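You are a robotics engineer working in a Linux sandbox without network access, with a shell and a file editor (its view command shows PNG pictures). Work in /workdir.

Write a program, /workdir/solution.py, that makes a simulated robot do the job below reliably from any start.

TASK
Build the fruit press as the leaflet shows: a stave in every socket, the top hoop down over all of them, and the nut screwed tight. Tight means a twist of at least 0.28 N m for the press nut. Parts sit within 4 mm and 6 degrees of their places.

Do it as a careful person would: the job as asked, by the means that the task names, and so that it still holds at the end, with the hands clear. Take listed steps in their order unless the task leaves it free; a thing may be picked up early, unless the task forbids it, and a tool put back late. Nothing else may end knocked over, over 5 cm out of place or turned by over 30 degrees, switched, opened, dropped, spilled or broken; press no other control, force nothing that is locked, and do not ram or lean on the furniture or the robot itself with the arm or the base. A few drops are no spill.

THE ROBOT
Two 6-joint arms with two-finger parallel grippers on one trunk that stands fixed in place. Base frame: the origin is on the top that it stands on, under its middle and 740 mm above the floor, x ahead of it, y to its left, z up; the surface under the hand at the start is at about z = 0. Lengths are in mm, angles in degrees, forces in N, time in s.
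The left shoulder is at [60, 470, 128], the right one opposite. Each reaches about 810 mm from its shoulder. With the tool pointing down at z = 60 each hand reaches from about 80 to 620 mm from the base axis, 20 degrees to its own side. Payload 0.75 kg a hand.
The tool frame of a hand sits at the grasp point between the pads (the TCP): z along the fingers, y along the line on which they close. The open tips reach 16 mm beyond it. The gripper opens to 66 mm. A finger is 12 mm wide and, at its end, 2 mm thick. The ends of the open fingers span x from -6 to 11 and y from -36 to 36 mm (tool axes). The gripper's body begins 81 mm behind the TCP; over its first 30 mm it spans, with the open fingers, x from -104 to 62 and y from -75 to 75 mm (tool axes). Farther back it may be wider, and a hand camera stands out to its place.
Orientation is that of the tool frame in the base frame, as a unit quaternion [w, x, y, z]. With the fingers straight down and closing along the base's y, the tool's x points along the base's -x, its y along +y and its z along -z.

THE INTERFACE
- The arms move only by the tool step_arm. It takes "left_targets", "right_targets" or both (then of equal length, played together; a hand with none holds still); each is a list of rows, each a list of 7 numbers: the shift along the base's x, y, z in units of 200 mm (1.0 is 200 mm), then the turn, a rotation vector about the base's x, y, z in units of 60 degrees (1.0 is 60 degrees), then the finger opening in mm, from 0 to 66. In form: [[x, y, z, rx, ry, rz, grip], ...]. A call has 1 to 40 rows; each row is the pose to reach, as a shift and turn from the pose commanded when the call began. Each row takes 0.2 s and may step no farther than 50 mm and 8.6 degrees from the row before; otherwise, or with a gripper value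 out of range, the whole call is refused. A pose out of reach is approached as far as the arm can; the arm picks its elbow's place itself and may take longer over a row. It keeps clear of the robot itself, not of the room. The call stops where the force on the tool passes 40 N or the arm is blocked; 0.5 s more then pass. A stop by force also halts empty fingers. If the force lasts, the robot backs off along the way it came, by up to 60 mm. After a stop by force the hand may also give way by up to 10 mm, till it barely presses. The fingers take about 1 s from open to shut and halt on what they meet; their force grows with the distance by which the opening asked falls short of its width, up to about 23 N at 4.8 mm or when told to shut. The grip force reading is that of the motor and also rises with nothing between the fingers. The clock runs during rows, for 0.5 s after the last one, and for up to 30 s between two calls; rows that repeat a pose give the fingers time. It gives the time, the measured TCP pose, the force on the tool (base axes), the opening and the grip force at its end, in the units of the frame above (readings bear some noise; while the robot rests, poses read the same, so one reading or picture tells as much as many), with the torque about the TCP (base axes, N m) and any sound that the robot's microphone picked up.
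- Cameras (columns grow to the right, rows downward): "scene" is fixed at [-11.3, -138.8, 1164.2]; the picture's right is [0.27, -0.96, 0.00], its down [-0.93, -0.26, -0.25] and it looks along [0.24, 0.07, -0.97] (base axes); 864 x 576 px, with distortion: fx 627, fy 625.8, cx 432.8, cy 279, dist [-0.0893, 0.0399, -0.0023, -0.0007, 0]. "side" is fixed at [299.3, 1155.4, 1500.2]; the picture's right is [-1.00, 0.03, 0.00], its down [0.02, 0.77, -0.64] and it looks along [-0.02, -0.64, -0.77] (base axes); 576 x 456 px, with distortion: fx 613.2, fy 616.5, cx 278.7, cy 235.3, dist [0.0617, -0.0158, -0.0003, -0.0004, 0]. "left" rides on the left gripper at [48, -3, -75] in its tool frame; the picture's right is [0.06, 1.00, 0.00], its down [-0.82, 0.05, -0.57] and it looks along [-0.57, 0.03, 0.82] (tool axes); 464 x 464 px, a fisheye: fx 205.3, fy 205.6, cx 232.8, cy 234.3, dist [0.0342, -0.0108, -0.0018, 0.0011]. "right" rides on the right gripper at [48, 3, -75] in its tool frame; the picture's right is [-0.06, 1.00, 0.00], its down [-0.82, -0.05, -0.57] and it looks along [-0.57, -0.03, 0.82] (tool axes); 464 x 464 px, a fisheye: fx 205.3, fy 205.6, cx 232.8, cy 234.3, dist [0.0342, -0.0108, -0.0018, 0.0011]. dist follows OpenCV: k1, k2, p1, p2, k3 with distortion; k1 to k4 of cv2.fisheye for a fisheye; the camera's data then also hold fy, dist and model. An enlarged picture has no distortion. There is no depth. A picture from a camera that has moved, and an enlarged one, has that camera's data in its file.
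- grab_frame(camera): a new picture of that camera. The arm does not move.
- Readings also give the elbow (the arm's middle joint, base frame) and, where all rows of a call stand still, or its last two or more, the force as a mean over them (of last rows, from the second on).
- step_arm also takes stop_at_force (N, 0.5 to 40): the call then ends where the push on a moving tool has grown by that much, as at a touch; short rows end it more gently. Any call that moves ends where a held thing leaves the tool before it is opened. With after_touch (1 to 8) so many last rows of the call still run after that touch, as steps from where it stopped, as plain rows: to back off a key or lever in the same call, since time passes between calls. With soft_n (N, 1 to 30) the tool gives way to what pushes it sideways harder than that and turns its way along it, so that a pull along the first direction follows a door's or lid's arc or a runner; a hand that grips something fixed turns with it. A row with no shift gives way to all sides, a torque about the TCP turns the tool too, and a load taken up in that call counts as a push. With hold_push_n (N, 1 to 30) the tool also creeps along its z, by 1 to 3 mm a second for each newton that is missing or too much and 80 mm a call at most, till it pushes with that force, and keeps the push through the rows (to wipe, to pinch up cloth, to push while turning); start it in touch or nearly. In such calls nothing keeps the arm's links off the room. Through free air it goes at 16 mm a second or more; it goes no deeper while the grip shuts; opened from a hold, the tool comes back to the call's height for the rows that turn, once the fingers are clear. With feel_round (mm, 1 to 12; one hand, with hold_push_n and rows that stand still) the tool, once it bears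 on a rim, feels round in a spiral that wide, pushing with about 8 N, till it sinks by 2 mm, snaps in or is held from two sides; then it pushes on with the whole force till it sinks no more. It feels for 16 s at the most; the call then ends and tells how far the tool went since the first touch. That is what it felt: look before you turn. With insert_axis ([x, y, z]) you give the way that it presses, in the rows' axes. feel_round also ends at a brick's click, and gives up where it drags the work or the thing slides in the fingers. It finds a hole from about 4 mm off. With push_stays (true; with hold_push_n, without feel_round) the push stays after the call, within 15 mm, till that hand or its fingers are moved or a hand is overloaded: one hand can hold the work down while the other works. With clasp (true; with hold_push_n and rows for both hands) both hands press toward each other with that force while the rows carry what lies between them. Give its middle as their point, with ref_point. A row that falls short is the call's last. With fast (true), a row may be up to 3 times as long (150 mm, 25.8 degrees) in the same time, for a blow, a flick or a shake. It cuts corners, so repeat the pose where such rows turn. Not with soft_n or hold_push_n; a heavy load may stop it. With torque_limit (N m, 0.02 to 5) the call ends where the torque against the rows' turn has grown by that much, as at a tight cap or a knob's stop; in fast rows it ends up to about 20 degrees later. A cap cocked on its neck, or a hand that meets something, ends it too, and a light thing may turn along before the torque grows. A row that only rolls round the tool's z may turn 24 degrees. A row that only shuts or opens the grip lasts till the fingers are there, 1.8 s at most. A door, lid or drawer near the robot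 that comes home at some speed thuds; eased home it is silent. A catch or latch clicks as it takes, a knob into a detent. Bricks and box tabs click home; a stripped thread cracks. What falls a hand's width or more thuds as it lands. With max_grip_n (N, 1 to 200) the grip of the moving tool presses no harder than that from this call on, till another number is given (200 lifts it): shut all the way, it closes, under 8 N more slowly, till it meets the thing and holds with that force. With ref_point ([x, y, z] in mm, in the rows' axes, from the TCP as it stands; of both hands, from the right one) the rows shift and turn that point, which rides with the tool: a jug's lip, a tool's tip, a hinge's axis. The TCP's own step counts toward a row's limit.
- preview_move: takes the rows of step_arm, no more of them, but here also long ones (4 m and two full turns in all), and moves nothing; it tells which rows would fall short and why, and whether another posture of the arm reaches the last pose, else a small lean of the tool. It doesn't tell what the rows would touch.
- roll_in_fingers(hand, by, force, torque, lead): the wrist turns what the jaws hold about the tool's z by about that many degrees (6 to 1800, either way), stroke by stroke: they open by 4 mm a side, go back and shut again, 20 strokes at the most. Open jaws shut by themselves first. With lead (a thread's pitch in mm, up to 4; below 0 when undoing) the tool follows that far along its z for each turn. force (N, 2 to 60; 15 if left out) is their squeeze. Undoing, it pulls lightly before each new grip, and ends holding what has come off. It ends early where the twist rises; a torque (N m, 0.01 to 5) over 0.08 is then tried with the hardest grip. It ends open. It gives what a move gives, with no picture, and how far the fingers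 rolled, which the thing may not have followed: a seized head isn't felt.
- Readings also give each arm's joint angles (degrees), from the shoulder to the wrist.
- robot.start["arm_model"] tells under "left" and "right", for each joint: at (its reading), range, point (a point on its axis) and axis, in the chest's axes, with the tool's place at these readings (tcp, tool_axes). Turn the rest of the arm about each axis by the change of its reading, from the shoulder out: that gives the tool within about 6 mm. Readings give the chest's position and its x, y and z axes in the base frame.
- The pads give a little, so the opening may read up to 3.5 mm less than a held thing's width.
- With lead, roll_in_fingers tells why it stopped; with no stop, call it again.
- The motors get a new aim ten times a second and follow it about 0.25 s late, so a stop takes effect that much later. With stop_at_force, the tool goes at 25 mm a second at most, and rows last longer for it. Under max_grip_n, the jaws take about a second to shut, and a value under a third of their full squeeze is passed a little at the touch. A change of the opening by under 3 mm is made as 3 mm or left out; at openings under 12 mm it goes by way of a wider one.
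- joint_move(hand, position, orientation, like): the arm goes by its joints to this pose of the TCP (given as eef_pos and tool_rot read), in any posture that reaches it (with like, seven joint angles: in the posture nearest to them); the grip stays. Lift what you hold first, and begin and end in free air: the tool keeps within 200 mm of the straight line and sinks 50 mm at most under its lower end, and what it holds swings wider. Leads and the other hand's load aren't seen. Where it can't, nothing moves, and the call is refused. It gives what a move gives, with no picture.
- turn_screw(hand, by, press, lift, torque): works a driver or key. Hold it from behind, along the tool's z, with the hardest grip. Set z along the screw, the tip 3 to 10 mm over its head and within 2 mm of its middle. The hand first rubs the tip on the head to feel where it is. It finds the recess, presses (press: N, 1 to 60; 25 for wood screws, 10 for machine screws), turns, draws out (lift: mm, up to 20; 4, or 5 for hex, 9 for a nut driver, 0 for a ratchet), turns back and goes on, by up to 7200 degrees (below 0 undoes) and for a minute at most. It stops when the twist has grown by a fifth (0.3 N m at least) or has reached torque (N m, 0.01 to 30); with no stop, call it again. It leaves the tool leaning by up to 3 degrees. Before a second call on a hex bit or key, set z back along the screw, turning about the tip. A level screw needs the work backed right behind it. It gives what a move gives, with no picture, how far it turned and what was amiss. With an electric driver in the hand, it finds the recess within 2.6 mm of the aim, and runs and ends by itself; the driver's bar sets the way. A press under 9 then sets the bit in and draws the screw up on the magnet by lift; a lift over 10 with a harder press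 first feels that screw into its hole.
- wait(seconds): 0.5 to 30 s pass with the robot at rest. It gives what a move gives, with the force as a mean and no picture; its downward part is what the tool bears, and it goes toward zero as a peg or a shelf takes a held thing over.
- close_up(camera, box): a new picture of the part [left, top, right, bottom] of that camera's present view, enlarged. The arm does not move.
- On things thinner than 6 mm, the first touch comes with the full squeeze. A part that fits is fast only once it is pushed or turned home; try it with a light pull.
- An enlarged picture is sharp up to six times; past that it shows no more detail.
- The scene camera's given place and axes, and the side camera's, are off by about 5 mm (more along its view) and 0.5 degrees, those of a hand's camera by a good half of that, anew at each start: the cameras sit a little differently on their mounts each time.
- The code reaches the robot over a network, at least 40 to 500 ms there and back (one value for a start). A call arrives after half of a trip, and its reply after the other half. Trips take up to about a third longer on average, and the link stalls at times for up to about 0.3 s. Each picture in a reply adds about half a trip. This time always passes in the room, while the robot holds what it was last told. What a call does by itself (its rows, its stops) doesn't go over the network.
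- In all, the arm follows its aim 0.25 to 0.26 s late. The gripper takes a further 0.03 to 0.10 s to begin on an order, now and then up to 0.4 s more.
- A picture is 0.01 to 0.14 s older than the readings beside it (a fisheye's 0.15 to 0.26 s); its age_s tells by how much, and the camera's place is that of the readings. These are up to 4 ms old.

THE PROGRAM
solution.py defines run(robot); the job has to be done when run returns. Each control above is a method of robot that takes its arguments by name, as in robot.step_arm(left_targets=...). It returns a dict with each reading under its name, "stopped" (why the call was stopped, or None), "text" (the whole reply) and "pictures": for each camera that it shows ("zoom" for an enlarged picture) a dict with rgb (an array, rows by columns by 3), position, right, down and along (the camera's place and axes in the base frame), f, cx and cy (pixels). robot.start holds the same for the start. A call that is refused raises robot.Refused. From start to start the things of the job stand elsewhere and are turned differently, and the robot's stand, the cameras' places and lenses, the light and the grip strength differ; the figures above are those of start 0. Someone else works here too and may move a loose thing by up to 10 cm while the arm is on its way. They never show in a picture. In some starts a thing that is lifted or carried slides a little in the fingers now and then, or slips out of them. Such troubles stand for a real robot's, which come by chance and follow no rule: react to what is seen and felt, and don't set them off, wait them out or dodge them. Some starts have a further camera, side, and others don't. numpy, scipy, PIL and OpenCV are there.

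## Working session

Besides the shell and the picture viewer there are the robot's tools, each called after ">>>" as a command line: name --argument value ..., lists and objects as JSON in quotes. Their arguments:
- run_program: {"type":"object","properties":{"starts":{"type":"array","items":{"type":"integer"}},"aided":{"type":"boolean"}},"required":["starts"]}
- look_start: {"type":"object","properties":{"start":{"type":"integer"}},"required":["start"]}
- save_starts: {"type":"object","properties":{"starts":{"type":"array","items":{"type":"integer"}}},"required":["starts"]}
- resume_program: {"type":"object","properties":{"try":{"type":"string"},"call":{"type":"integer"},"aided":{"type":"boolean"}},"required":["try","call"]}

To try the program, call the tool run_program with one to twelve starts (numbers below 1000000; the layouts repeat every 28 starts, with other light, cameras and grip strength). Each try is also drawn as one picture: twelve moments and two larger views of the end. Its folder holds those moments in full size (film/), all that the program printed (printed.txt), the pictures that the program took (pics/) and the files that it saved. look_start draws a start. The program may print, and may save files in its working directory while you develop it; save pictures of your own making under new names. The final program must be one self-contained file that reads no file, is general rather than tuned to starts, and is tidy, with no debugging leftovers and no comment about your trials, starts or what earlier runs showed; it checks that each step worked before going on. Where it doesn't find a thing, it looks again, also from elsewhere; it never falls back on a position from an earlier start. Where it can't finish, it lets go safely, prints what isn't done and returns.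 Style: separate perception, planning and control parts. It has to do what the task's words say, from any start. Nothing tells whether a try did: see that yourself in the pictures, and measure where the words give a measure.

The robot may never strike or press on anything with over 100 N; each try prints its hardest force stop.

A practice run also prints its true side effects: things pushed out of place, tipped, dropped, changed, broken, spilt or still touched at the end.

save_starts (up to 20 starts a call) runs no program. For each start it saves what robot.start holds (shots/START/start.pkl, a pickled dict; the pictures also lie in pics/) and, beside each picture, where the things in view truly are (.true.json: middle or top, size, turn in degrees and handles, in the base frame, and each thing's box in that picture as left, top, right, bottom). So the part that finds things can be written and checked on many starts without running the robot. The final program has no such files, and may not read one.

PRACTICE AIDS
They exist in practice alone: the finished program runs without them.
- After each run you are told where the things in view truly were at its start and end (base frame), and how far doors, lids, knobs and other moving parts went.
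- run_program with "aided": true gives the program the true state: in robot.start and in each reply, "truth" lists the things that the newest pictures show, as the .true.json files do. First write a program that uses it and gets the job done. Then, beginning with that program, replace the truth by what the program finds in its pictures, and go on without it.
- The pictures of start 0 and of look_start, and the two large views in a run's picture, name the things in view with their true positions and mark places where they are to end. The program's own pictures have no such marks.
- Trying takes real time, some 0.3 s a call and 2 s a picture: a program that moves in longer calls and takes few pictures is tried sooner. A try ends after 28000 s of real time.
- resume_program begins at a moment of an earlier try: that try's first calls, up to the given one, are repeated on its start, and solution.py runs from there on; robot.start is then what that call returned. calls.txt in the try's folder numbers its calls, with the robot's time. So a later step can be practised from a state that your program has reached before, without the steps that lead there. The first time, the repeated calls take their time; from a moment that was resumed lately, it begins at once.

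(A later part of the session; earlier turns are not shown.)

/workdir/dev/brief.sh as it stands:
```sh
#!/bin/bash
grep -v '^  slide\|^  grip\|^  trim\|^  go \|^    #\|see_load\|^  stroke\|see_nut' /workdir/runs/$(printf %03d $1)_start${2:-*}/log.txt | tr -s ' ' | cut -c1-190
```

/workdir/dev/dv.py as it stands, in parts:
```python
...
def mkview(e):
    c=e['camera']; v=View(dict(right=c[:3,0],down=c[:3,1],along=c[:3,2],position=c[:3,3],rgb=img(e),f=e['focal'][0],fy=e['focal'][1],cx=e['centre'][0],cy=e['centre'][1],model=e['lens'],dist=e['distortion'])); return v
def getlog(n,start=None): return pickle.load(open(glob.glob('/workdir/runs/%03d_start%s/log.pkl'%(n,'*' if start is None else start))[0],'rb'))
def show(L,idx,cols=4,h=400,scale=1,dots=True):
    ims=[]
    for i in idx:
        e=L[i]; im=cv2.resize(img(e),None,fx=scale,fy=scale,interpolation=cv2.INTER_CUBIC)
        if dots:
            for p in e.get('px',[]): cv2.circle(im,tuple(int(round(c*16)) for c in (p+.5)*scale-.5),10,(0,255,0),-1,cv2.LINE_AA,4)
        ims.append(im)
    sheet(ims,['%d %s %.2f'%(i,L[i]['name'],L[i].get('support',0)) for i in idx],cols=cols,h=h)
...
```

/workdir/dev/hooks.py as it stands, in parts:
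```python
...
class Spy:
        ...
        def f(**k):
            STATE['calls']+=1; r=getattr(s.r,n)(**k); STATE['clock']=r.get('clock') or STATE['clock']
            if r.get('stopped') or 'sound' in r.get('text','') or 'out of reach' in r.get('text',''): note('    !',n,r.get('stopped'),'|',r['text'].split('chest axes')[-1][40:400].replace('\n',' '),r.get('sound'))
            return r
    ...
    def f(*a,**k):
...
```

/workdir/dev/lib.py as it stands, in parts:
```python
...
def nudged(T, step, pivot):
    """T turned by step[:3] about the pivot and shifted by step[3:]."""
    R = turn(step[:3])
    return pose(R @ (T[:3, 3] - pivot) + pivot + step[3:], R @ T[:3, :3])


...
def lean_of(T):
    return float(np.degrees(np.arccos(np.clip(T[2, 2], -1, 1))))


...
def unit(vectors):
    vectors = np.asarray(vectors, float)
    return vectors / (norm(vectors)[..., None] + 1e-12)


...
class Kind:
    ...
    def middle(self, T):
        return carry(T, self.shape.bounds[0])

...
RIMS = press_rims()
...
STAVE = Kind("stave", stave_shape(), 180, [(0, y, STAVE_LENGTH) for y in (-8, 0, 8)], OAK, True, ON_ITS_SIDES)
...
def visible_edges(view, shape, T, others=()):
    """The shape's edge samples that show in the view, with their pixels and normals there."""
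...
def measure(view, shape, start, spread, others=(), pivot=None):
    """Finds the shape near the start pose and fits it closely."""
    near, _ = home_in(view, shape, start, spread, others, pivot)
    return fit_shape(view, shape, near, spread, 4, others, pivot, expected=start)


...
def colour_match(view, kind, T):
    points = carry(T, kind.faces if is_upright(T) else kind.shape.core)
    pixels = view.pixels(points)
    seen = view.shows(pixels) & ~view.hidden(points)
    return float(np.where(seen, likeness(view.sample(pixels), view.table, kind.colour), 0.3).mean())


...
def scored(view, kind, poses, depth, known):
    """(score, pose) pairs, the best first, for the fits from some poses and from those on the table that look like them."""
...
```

```bash
cd /workdir; dev/brief.sh 24
```

```text
CHECKPOINT call 154
MOVE stave left grasp 10 cost 4.7 drop 2.5 from [467.5 125.6 6. ] to [ 17.8 -54.8 40. ] (1.4s)
INJECT drop stave l [ 41.5 -14.6 99.4] lean 2.3 w26.9 c168 t326 [358. -34.9 99.4]
SETBACK injected drop c169 insert/hover/travel/go/follow
CHECKPOINT call 181
 #13 suspects stave at [319.6 -66.2 144.5] [(0.89, [416, -87, 13], 90), (0.5, [383, -116, 85], 154)] 21.1s
 #22 SECOND stave 0.87 at [424.2 -89.9 15.5] lean 90
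MOVE stave right grasp 8 cost 10.3 drop 0 from [ 412.7 -143.7 15.4] to [ 17.8 -54.8 40. ] (3.0s)
 peck=True r [ 17.6 -55.3 49.7] lean 1.0 w8.7 c214 t424 +2 
 MISFIT stave 0.24 [ 0.4 0.6 179.4 0.6 -0.9 0.2]
CHECKPOINT call 218
MOVE stave right grasp 6 cost 5.1 drop 5 from [293.3 150.6 6. ] to [ 46.6 -33.9 40. ] (1.4s)
INJECT drop stave r [ 42.6 -34. 112.7] lean 0.3 w8.7 c233 t459 [359.2 -54.3 112.7]
SETBACK injected drop c234 insert/hover/travel/go/follow
CHECKPOINT call 246
 #41 suspects stave at [361.5 -56.2 150.2] [(0.52, [291, -11, 160], 63), (0.38, [267, 10, 190], 142)] 20.1s
 #49 SECOND stave 0.83 at [332.2 0.5 73.7] lean 70
MOVE stave left grasp 0 cost 11.9 drop 0 from [353.8 -46.6 57.1] to [ 46.6 -33.9 40. ] (3.0s)
SETBACK the stave has moved c263 persist/advance/take/approach/close_in
 #60 suspects stave at [335.1 8.8 67.9] [(0.46, [330, 133, 91], 171), (0.41, [268, 11, 189], 155), (0.38, [310, -33, 83], 7), (0.37, [329, -18, 49], 157)] 21.7s
 #70 suspects stave at [329.7 133.3 90.6] [(0.55, [324, 4, 57], 110), (0.55, [322, 5, 63], 112), (0.4, [388, 221, 103], 14)] 15.6s
 #74 SECOND stave 0.58 at [326.3 138. 87.5] lean 174
 #77 suspects stave at [268.4 11. 189.2] [(0.77, [385, 158, 62], 123), (0.61, [314, 153, 109], 46), (0.54, [319, 18, 107], 18), (0.52, [340, 32, 56], 180)] 14.9s
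 #81 SECOND stave 0.77 at [384.8 158.1 62.2] lean 123
CHECKPOINT call 301
MOVE stave right grasp 7 cost 6.4 drop 10 from [332.6 144.1 6. ] to [ 46.6 -33.9 40. ] (3.2s)
INJECT drop stave r [ 53.4 0.7 183.3] lean 0.9 w8.7 c318 t647 [369.9 -19.6 183.3]
SETBACK injected drop c319 insert/hover/travel/go/follow
 #94 suspects stave at [384.8 158.1 69.2] [(0.88, [336, 83, 74], 114), (0.48, [305, 13, 107], 135), (0.4, [282, 57, 176], 142), (0.4, [321, 95, 142], 17)] 19.4s
 #101 SECOND stave 0.91 at [342.8 84.4 58.4] lean 113
CHECKPOINT call 342
 #102 suspects stave at [364.1 -55.3 221.3] [(0.44, [332, 12, 56], 179), (0.44, [303, -2, 110], 110)] 18.2s
 #111 suspects stave at [332.5 11.6 56.1] [(0.84, [352, 84, 62], 114), (0.58, [339, 66, 60], 86), (0.56, [323, 10, 89], 158), (0.42, [304, 33, 185], 55)] 16.9s
 #115 SECOND stave 0.58 at [356. 88.7 49.6] lean 111
 #118 suspects stave at [303.3 -2.2 110. ] [(0.45, [326, -22, 94], 138), (0.42, [358, 89, 44], 160), (0.39, [350, 75, 69], 167), (0.38, [258, -16, 173], 109)] 16.5s
 #122 SECOND stave 0.54 at [326.8 -1.6 68.2] lean 86
 #123 candidates stave [(245, 227, 13), (349, 113, 35), (492, -320, -5), (285, -197, 42), (492, -340, 22)] 1.6s
 #124 suspects stave at [245.4 227.4 0.7] [(0.79, [357, 237, 74], 178), (0.44, [316, 241, 62], 110), (0.4, [283, 77, 179], 158)] 18.2s
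 #132 suspects stave at [357.3 236.9 74.2] [(0.68, [421, 129, 40], 122), (0.64, [425, 252, 49], 124), (0.57, [377, 130, 70], 12), (0.54, [355, 110, 77], 27)] 17.5s
 #136 SECOND stave 0.68 at [420.9 129.2 39.6] lean 122
 #139 suspects stave at [315.6 241.3 62. ] [(0.62, [409, 250, 43], 88), (0.59, [382, 229, 78], 9), (0.45, [395, 234, 26], 73)] 15.0s
 #143 SECOND stave 0.62 at [409. 249.7 43.1] lean 88
 #146 suspects stave at [283.2 77.1 178.8] [(0.85, [394, 140, 65], 180), (0.65, [348, 94, 80], 61), (0.59, [332, -21, 37], 39), (0.44, [295, 84, 201], 14)] 15.4s
 #150 SECOND stave 0.85 at [393.5 140.2 64.7] lean 180
MOVE stave right grasp 12 cost 15.4 drop 12.5 from [377.3 121.2 43.6] to [ 46.6 -33.9 40. ] (4.7s)
 peck=True r [ 47.6 -33.3 51.5] lean 0.4 w26.9 c429 t933 +5 
 MISFIT stave 0.55 [ 0.2 -0.2 0.3 2.1 1.2 2.1]
CHECKPOINT call 433
MOVE stave left grasp 5 cost 3.5 drop 0 from [274.5 239. 6. ] to [57.6 0. 40. ] (1.4s)
INJECT drop stave l [-24.1 258.2 147.9] lean 1.1 w8.7 c450 t968 [292.4 237.9 147.9]
SETBACK injected drop c451 insert/hover/travel/go/follow
CHECKPOINT call 464
 #170 suspects stave at [293.8 237.2 236.4] [(0.82, [230, 237, 17], 108), (0.56, [197, 229, 45], 167), (0.49, [251, 233, 49], 170), (0.43, [390, 239, 42], 34), (0.39, [277, 228, 63], 10)] 22
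 #178 SECOND stave 0.83 at [230.9 234. 22.9] lean 113
MOVE stave left grasp 14 cost 8.7 drop 0 RELAY from [180.2 232.2 1.6] to [-57.6 0. 40. ] (2.7s)
 ! step_arm stopped in row 8 (left hand): the held thing left the tool; the commanded pose is now the measured one | 0, 0.0, 1.0]] stopped in row 8 (left hand): the held thing left the tool;
SETBACK the left arm was stopped: stopped in row 8 (left hand): the held thing left the tool; the commanded pose is now the measured one c491 take/slide/follow/follow/follow
CHECKPOINT call 505
 #190 suspects stave at [235.9 239.7 59.7] [(0.83, [240, 244, 23], 64), (0.55, [203, 237, 44], 170), (0.52, [262, 243, 50], 9)] 17.3s
 #195 SECOND stave 0.90 at [237.5 241.9 26. ] lean 64
MOVE stave left grasp 13 cost 7.4 drop 0 RELAY from [188.1 240.1 1.8] to [-57.6 0. 40. ] (3.5s)
 peck=True l [-58.7 0.1 51.3] lean 0.4 w26.9 c532 t1117 +2 
CHECKPOINT call 536
MOVE stave right grasp 4 cost 2.0 drop 0 from [256.3 -20.3 40.7] to [57.6 0. 40. ] (1.2s)
 peck=True r [57.2 -0.8 48.6] lean 0.9 w8.7 c557 t1163 +5 
 MISFIT stave 0.39 [ -0.6 -0.4 -179.7 0.3 -0.5 1.7]
CHECKPOINT call 561
MOVE stave left grasp 4 cost 2.0 drop 0 from [322.1 236.3 6. ] to [46.6 33.9 40. ] (0.9s)
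INJECT drop stave l [ 21.5 256.5 173.8] lean 0.5 w9.0 c575 t1196 [337.9 236.2 173.8]
SETBACK injected drop c576 insert/hover/travel/go/follow
CHECKPOINT call 589
 #222 suspects stave at [361.7 170.8 238.4] [(0.82, [331, 233, 88], 179), (0.49, [283, 20, 164], 165), (0.43, [331, 114, 211], 4)] 20.2s
 #229 SECOND stave 0.87 at [331.1 233.8 86. ] lean 179
MOVE stave left grasp 4 cost 4.0 drop 0 from [331. 233.1 31.1] to [46.6 33.9 40. ] (0.1s)
 peck=True l [46.6 35.2 49.9] lean 0.7 w8.7 c620 t1277 +3 
 MISFIT stave 0.59 [-1.2 -0.1 -0.2 0.7 -3.4 2.1]
CHECKPOINT call 624
MOVE stave left grasp 3 cost 2.1 drop 0 from [368. 238. 6.] to [17.8 54.8 40. ] (0.9s)
SETBACK the rack has moved c627 fill/persist/advance/take/approach
CHECKPOINT call 638
MOVE stave left grasp 4 cost 4.0 drop 0 from [365.4 237. 6. ] to [17.8 54.8 40. ] (1.1s)
SETBACK the rack has moved c641 fill/persist/advance/take/approach
CHECKPOINT call 652
MOVE stave left grasp 3 cost 4.1 drop 0 from [365.5 237.1 6. ] to [17.8 54.8 40. ] (0.7s)
SETBACK the rack has moved c655 fill/persist/advance/take/approach
CHECKPOINT call 666
MOVE stave left grasp 6 cost 4.8 drop 0 from [455.4 239.6 6. ] to [17.8 54.8 40. ] (0.7s)
SETBACK the rack has moved c669 fill/persist/advance/take/approach
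CHECKPOINT call 680
MOVE stave left grasp 2 cost 5.0 drop 0 from [367.7 238. 6. ] to [17.8 54.8 40. ] (0.9s)
SETBACK the rack has moved c683 fill/persist/advance/take/approach
CHECKPOINT call 694
MOVE stave left grasp 5 cost 5.2 drop 0 from [457.7 241.6 6. ] to [17.8 54.8 40. ] (0.9s)
INJECT drop stave l [154.4 267.6 60.2] lean 2.5 w8.7 c709 t1385 [470.9 247.3 60.2]
SETBACK injected drop c710 insert/hover/travel/go/follow
CHECKPOINT call 723
 #299 suspects stave at [471. 246.7 151.3] [(0.83, [461, 242, 56], 0), (0.57, [385, 131, 107], 159), (0.42, [369, 220, 155], 66), (0.37, [383, 138, 58], 179), (0.36, [462, 240, 104], 29)] 18
 #307 SECOND stave 0.78 at [459. 240.8 61.9] lean 0
MOVE stave left grasp 9 cost 5.2 drop 12.5 from [458.6 240.8 6.9] to [17.8 54.8 40. ] (0.8s)
 peck=True l [17.2 56.1 48.1] lean 1.3 w26.9 c754 t1455 +2 
 MISFIT stave 0.46 [ 0.6 0.3 -179.9 1.9 -0.1 2.1]
END calls 759 clock 1466 cpu 491
```

View /workdir/runs/024_start32/film.png

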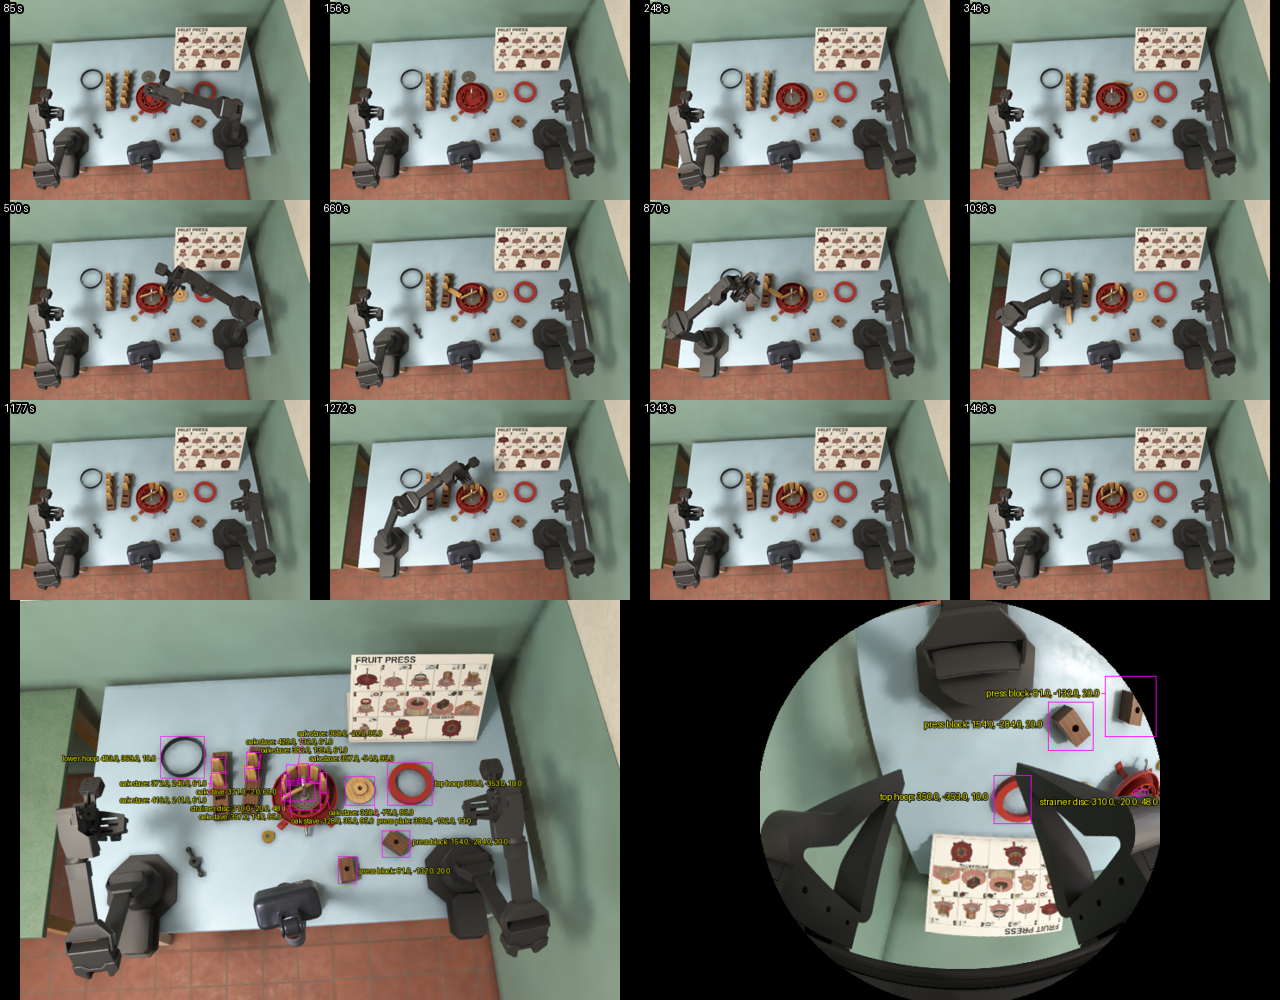

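```bash
cd /workdir/dev; awk '/CHECKPOINT call 246/,/CHECKPOINT call 301/' ../runs/024_start32/log.txt | tr -s ' ' | cut -c1-170 | grep -v '^ slide\|^ trim'; awk '/CHECKPOINT call 624/,/CHECKPOINT call 652/' ../runs/024_start32/log.txt | tr -s ' ' | cut -c1-170 | grep -v '^ slide\|^ trim'; cat dv.py
```

```text
CHECKPOINT call 246
 #42 scored [(np.float64(0.01), [376, -62, 54], 0), (np.float64(0.0), [359, -58, 81], 2)]
 #43 scored [(np.float64(0.02), [353, -58, 123], 7), (np.float64(0.0), [407, -57, 55], 0)]
 #44 scored [(np.float64(0.52), [291, -11, 160], 63), (np.float64(0.51), [323, 0, 64], 78), (np.float64(0.49), [316, -8, 98], 38)]
 #45 scored [(np.float64(0.38), [267, 10, 190], 142), (np.float64(0.34), [310, 34, 74], 151), (np.float64(0.31), [328, 14, 46], 52)]
 #46 scored [(np.float64(0.26), [316, -47, 54], 2), (np.float64(0.25), [258, -38, 188], 167), (np.float64(0.24), [275, -41, 182], 37)]
 #47 scored [(np.float64(0.27), [299, 3, 52], 179), (np.float64(0.2), [248, -3, 191], 170), (np.float64(0.13), [315, -7, 43], 126)]
 #41 suspects stave at [361.5 -56.2 150.2] [(0.52, [291, -11, 160], 63), (0.38, [267, 10, 190], 142)] 20.1s
 go r [-62.3 -78.1 359.5] lean 24.8 w17.9 c255 t500 +1 
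 grip r [-58.7 -79.5 360.2] lean 25.0 w65.8 c256 t501 +1 
 #48 other 0.86 n621 [-0.1 -0.1 0.5 1.2 0.7 -2. ]
 #49 scored [(np.float64(0.83), [332, 0, 74], 70), (np.float64(0.46), [309, 3, 123], 37), (np.float64(0.34), [298, -27, 159], 56)]
 #49 SECOND stave 0.83 at [332.2 0.5 73.7] lean 70
MOVE stave left grasp 0 cost 11.9 drop 0 from [353.8 -46.6 57.1] to [ 46.6 -33.9 40. ] (3.0s)
 go r [-170. -458.5 276.6] lean 6.3 w65.8 c259 t512 +1 
 go l [-50.4 26. 140.2] lean 26.6 w36.1 c260 t519 +1 
 grip l [-62.6 16.8 144.7] lean 27.0 w26.0 c261 t520 +1 
 #50 STAVE 0.50 n87 [ 3.4 -2.2 -4.1 10.9 -7.9 0.9]
 #51 STAVE 0.59 n142 [-4.4 -6.7 14. 15.6 14. -1.1]
SETBACK the stave has moved c263 persist/advance/take/approach/close_in
 go l [-180.6 485.9 279. ] lean 6.3 w26.0 c264 t527 +1 
 #52 EMPTY_RACK 0.89 n250 [ 0.1 0.6 0.1 -2.7 -0.5 4.4]
 #53 EMPTY_RACK 0.89 n175 [ 1.3 -0.5 0. -0.1 -0.1 4.3]
 #54 TOP_HOOP 0.99 n386 [ 0. -0. 0. 0. -0. -2.5]
 #55 PLATE 0.96 n406 [ 0. -0.2 0. 0.1 -0. -5.8]
 #56 BLOCK 0.91 n227 [ 0.7 -1. -0. 0.1 -0.2 -8.8]
 #57 BLOCK 0.91 n226 [ -0.2 -0. -0. -0.1 0. -11.7]
 #58 NUT 0.97 n290 [-0.1 -0.2 -0. -0.2 -0.2 -4.8]
 #59 WASHER 0.97 n165 [ 0. -0. 0. 0.3 0.1 -5.5]
 #61 scored [(np.float64(0.01), [376, -62, 54], 0), (np.float64(0.0), [358, -58, 81], 3)]
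 #62 scored [(np.float64(0.0), [380, -20, 52], 1), (np.float64(0.0), [366, -21, 79], 4)]
 #63 scored [(np.float64(0.41), [268, 11, 189], 155), (np.float64(0.39), [327, 14, 47], 52), (np.float64(0.26), [321, 24, 39], 149)]
 #64 scored [(np.float64(0.38), [310, -33, 83], 7), (np.float64(0.35), [295, -39, 142], 153), (np.float64(0.29), [341, -38, 45], 25)]
 #65 scored [(np.float64(0.37), [329, -18, 49], 157), (np.float64(0.23), [312, -11, 70], 43), (np.float64(0.22), [296, -1, 86], 174)]
 #66 scored [(np.float64(0.31), [306, 5, 34], 173), (np.float64(0.29), [301, -3, 52], 178), (np.float64(0.27), [303, -6, 52], 179)]
 #67 scored [(np.float64(0.46), [330, 133, 91], 171), (np.float64(0.2), [368, 135, 49], 30), (np.float64(0.17), [338, 144, 53], 179)]
 #60 suspects stave at [335.1 8.8 67.9] [(0.46, [330, 133, 91], 171), (0.41, [268, 11, 189], 155), (0.38, [310, -33, 83], 7), (0.37, [329, -18, 49], 157)] 21.7s
 go r [-25. 69.5 294.9] lean 25.4 w65.8 c283 t561 +1 
 grip r [-21.8 67.8 299. ] lean 25.7 w65.8 c284 t562 +1 
 #68 other 0.93 n489 [-0.2 0.1 0.3 10.8 0.9 0.3]
 #69 scored [(np.float64(0.7), [334, 145, 73], 173), (np.float64(0.62), [333, 141, 66], 177), (np.float64(0.58), [326, 138, 88], 174)]
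 #71 scored [(np.float64(0.55), [322, 5, 63], 112), (np.float64(0.33), [316, 8, 83], 44), (np.float64(0.29), [314, -5, 96], 164)]
 #72 scored [(np.float64(0.55), [324, 4, 57], 110), (np.float64(0.54), [312, 14, 90], 24), (np.float64(0.27), [312, 36, 96], 21)]
 #73 scored [(np.float64(0.22), [382, 258, 41], 82), (np.float64(0.2), [354, 218, 87], 152), (np.float64(0.12), [368, 248, 45], 144)]
 #74 scored [(np.float64(0.4), [388, 221, 103], 14), (np.float64(0.4), [416, 250, 56], 112), (np.float64(0.36), [405, 238, 84], 117)]
 #70 suspects stave at [329.7 133.3 90.6] [(0.55, [324, 4, 57], 110), (0.55, [322, 5, 63], 112), (0.4, [388, 221, 103], 14)] 15.6s
 #74 SECOND stave 0.58 at [326.3 138. 87.5] lean 174
 go r [-172.4 -457.7 276.3] lean 6.3 w65.8 c292 t587 +1 
 go l [-112.5 108.8 381.7] lean 25.0 w26.0 c293 t592 +1 
 grip l [-121.6 104.1 378. ] lean 24.9 w66.1 c294 t593 +1 
 #75 other 0.77 n575 [-0.4 -0.3 0.4 0.7 -0.8 -2.6]
 #76 scored [(np.float64(0.46), [334, 4, 63], 77), (np.float64(0.45), [332, -2, 88], 72), (np.float64(0.45), [326, 10, 62], 46)]
 #78 scored [(np.float64(0.54), [319, 18, 107], 18), (np.float64(0.51), [279, 46, 191], 126), (np.float64(0.45), [333, 1, 50], 43)]
 #79 scored [(np.float64(0.77), [385, 158, 62], 123), (np.float64(0.7), [354, 149, 51], 179), (np.float64(0.7), [352, 149, 66], 172)]
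 #80 scored [(np.float64(0.52), [340, 32, 56], 180), (np.float64(0.51), [336, 21, 71], 137), (np.float64(0.46), [320, 40, 113], 13)]
 #81 scored [(np.float64(0.61), [314, 153, 109], 46), (np.float64(0.6), [328, 167, 57], 63), (np.float64(0.57), [354, 160, 7], 78)]
 #77 suspects stave at [268.4 11. 189.2] [(0.77, [385, 158, 62], 123), (0.61, [314, 153, 109], 46), (0.54, [319, 18, 107], 18), (0.52, [340, 32, 56], 180)] 14.9s
 #81 SECOND stave 0.77 at [384.8 158.1 62.2] lean 123
CHECKPOINT call 301
CHECKPOINT call 624
MOVE stave left grasp 3 cost 2.1 drop 0 from [368. 238. 6.] to [17.8 54.8 40. ] (0.9s)
 go l [ 50.7 253.8 165.1] lean 0.2 w17.9 c625 t1287 +1 
 grip l [ 50.6 253.7 165. ] lean 0.2 w25.8 c626 t1288 +1 
 #236 other 0.81 n402 [ 0.1 -0.3 -0.1 13.9 1.2 8.3]
SETBACK the rack has moved c627 fill/persist/advance/take/approach
 go l [-173.4 483.1 286.9] lean 5.0 w25.8 c628 t1294 +1 
 #237 EMPTY_RACK 0.89 n254 [-0.5 1.1 0. 0.1 0. 9.5]
 #238 EMPTY_RACK 0.82 n254 [ -0.4 0.9 0.2 -16.5 -2.2 -1.5]
 #239 TOP_HOOP 0.99 n386 [ 0. -0. 0. 0. -0. -2.5]
 #240 PLATE 0.96 n408 [ 0. -0.2 0. 0.1 -0. -5.8]
 #241 BLOCK 0.79 n197 [ 1.2 -0.4 0. 0. -0.1 -8.5]
 #242 BLOCK 0.91 n226 [ -0.2 -0. -0. -0.1 -0. -12. ]
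 #243 NUT 0.97 n289 [-0.1 -0.3 -0. -0.2 -0.2 -4.9]
 #244 WASHER 0.97 n165 [ 0. -0. 0. 0.3 0.1 -5.5]
 #245 STAVE 0.93 n96 [ 0.2 -0.4 -0.1 -5.4 -0.5 -14.2]
CHECKPOINT call 638
MOVE stave left grasp 4 cost 4.0 drop 0 from [365.4 237. 6. ] to [17.8 54.8 40. ] (1.1s)
 go l [ 50.4 256.3 168. ] lean 10.3 w25.8 c639 t1304 +1 
 grip l [ 50. 256.3 168. ] lean 10.1 w25.8 c640 t1305 +1 
 #246 other 0.91 n454 [ 0.6 -0.2 -0.2 16.6 3.3 7.6]
SETBACK the rack has moved c641 fill/persist/advance/take/approach
 go l [-172.5 483.7 288. ] lean 5.1 w25.8 c642 t1310 +1 
 #247 EMPTY_RACK 0.88 n252 [-0.5 1.1 0. -0.1 -0. 9.7]
 #248 EMPTY_RACK 0.83 n258 [ -0.7 0.9 0.2 -16.4 -3.2 -1.4]
 #249 TOP_HOOP 0.99 n386 [ 0. -0. 0. 0. -0. -2.5]
 #250 PLATE 0.95 n405 [ 0. -0.2 0. 0. -0. -5.8]
 #251 BLOCK 0.90 n224 [ 0.7 -1. 0. 0.1 -0.2 -8.6]
 #252 BLOCK 0.90 n225 [ -0.2 -0. -0. -0.2 0. -11.6]
 #253 NUT 0.96 n288 [-0.1 -0.3 -0. -0.2 -0.1 -5.1]
 #254 WASHER 0.96 n164 [ 0. -0. 0. 0.3 0.1 -5.5]
 #255 STAVE 0.93 n96 [ 0.2 -0.4 -0.1 -5.4 -0.5 -14.2]
CHECKPOINT call 652
import sys; sys.path.insert(0,'/workdir/dev')
from fitgeo import *; import pickle,glob
def img(e): return e['image'] if 'image' in e else cv2.imdecode(e['png'],1)
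def mkview(e):
    c=e['camera']; v=View(dict(right=c[:3,0],down=c[:3,1],along=c[:3,2],position=c[:3,3],rgb=img(e),f=e['focal'][0],fy=e['focal'][1],cx=e['centre'][0],cy=e['centre'][1],model=e['lens'],dist=e['distortion'])); return v
def getlog(n,start=None): return pickle.load(open(glob.glob('/workdir/runs/%03d_start%s/log.pkl'%(n,'*' if start is None else start))[0],'rb'))
def show(L,idx,cols=4,h=400,scale=1,dots=True):
    ims=[]
    for i in idx:
        e=L[i]; im=cv2.resize(img(e),None,fx=scale,fy=scale,interpolation=cv2.INTER_CUBIC)
        if dots:
            for p in e.get('px',[]): cv2.circle(im,tuple(int(round(c*16)) for c in (p+.5)*scale-.5),10,(0,255,0),-1,cv2.LINE_AA,4)
        ims.append(im)
    sheet(ims,['%d %s %.2f'%(i,L[i]['name'],L[i].get('support',0)) for i in idx],cols=cols,h=h)
if __name__=='__main__':
    a=sys.argv[1].split(':'); L=getlog(int(a[0]),a[1] if len(a)>1 else None); idx=[int(x) for x in sys.argv[2:]]; show(L,idx,cols=min(4,len(idx)),h=400 if len(idx)>3 else 560,scale=1 if len(idx)>3 else 2)
```

```bash
cd /workdir/dev; python3 - <<'E'
from dv import *
L=getlog(24); show(L,[44,49,50,51,71,79,149,146,236,238,246,245],cols=4,h=400)
E
```

```text
(no output)
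```

View /workdir/v/a.png

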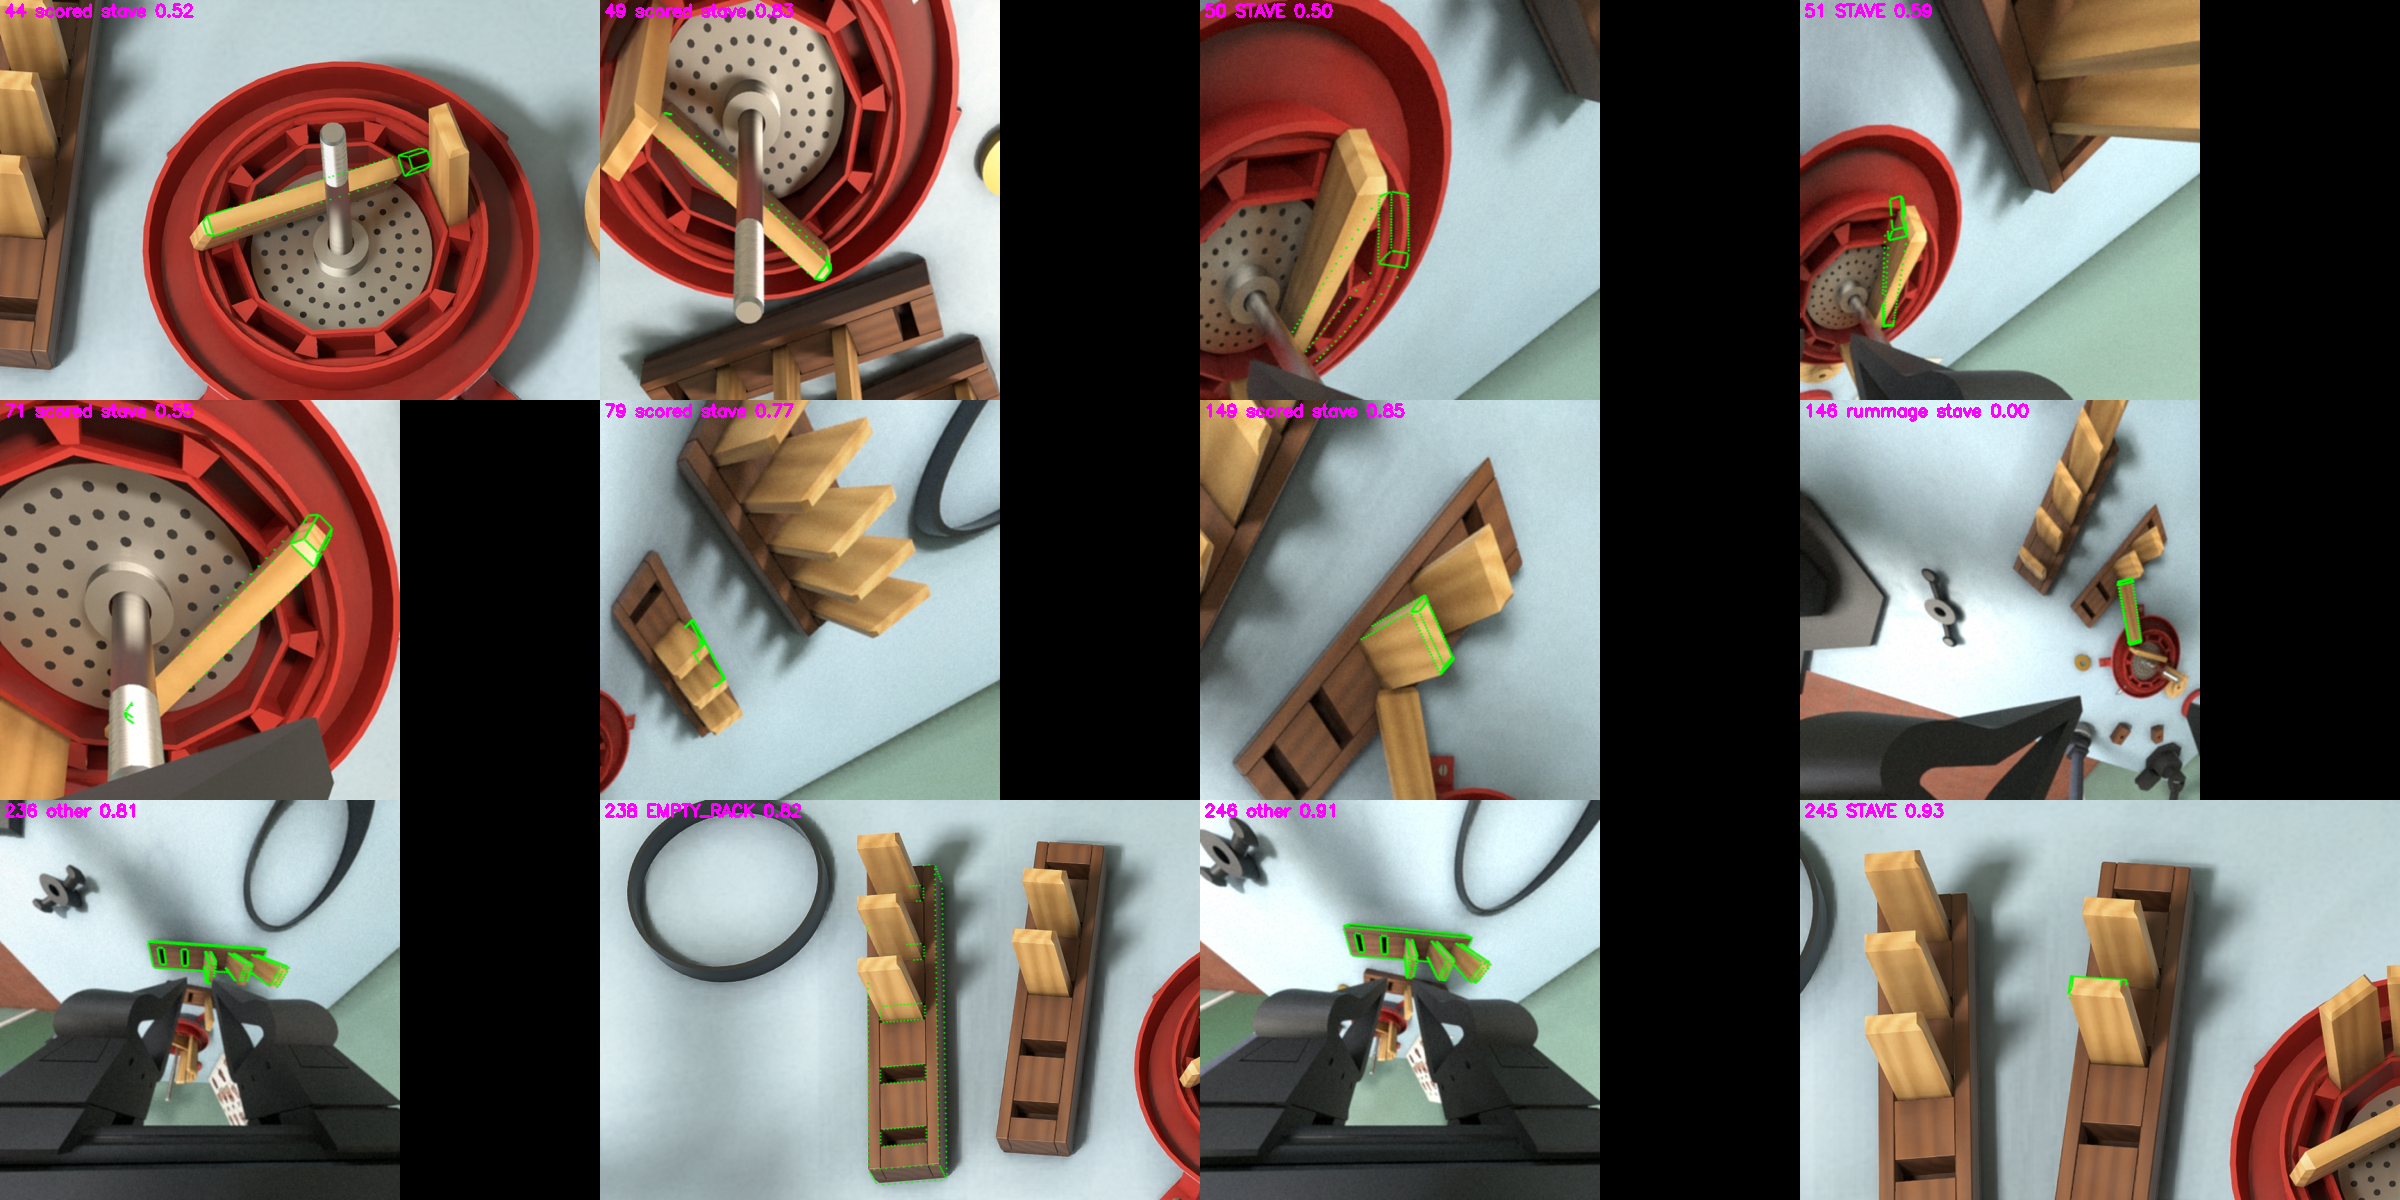

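```bash
cd /workdir/dev; cat > /tmp/t.py <<'E'
from dv import *
import lib,time
from lib import *
L=getlog(24)
def known(e): return [(getattr(lib,n).shape if n!='RIMS' else RIMS,T) for n,T in e['known'] if n!='LOWER_HOOP']
def score(view,kind,fit): return fit.support*colour_match(view,kind,fit.pose)**.25*min(1,fit.count/100)
out=[]
for i in (44,49,65,71,72,76,80,122):
    e=L[i]; v=mkview(e); v.table=e['table']; kn=known(e); t=time.time()
    r=scored(v,STAVE,e['poses'],10,kn); s0=r[0][0]; line='%d %.2f %s'%(i,s0,STAVE.middle(r[0][1]).round())
    for rnd in range(2):
        var=[]
        for _,T in r[:2]:
            m=STAVE.middle(T); z=T[:3,2]; a=unit(np.cross(z,m-v.eye))
            var+=[nudged(T,np.r_[z*k,0,0,0],m) for k in (25,50,75,100,125,150)]+[nudged(T,np.r_[a*k,0,0,0],m) for k in (-15,15)]
        fits=[measure(v,STAVE.shape,T,(4,4,4,4,4,10),kn,STAVE.middle(T)) for T in var]
        r=sorted(r+[(.95*score(v,STAVE,f),f.pose) for f in fits],key=lambda p:-p[0])
        line+=' -> %.2f %s lean %.0f x.z %.2f'%(r[0][0],STAVE.middle(r[0][1]).round(),lean_of(r[0][1]),r[0][1][2,0])
    print(line,'%.0fs'%(time.time()-t),flush=True)
    e['px']=visible_edges(v,STAVE.shape,r[0][1],kn)[1]; e['support']=r[0][0]; out.append(i)
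show(L,out)
E
OMP_NUM_THREADS=1 PYTHONPATH=/workdir/dev:$PYTHONPATH timeout 500 python3 /tmp/t.py
```

```text
44 0.52 [291. -11. 160.] -> 0.92 [324.   0.  67.] lean 76 x.z 0.18 -> 0.92 [324.   0.  67.] lean 76 x.z 0.18 8s
49 0.89 [335.   2.  71.] -> 0.89 [335.   2.  71.] lean 75 x.z 0.43 -> 0.89 [335.   2.  71.] lean 75 x.z 0.43 10s
65 0.37 [329. -18.  49.] -> 0.37 [329. -18.  49.] lean 157 x.z -0.21 -> 0.45 [323.  -5.  82.] lean 41 x.z -0.38 7s
71 0.57 [321.   5.  65.] -> 0.75 [321.  -0.  70.] lean 103 x.z 0.19 -> 0.75 [321.  -0.  70.] lean 103 x.z 0.19 7s
72 0.57 [322.   4.  61.] -> 0.74 [321.  -0.  70.] lean 103 x.z 0.19 -> 0.74 [321.  -0.  70.] lean 103 x.z 0.19 8s
76 0.48 [328.  -7.  81.] -> 0.55 [334.  -3.  59.] lean 86 x.z 0.39 -> 0.59 [340.  -2.  62.] lean 79 x.z -0.29 10s
80 0.53 [333.  24.  63.] -> 0.55 [327.  25.  63.] lean 134 x.z 0.54 -> 0.55 [317.  19.  62.] lean 129 x.z 0.69 7s
122 0.36 [350.  75.  68.] -> 0.41 [344.  77.  72.] lean 167 x.z 0.13 -> 0.41 [344.  77.  72.] lean 167 x.z 0.13 8s
```

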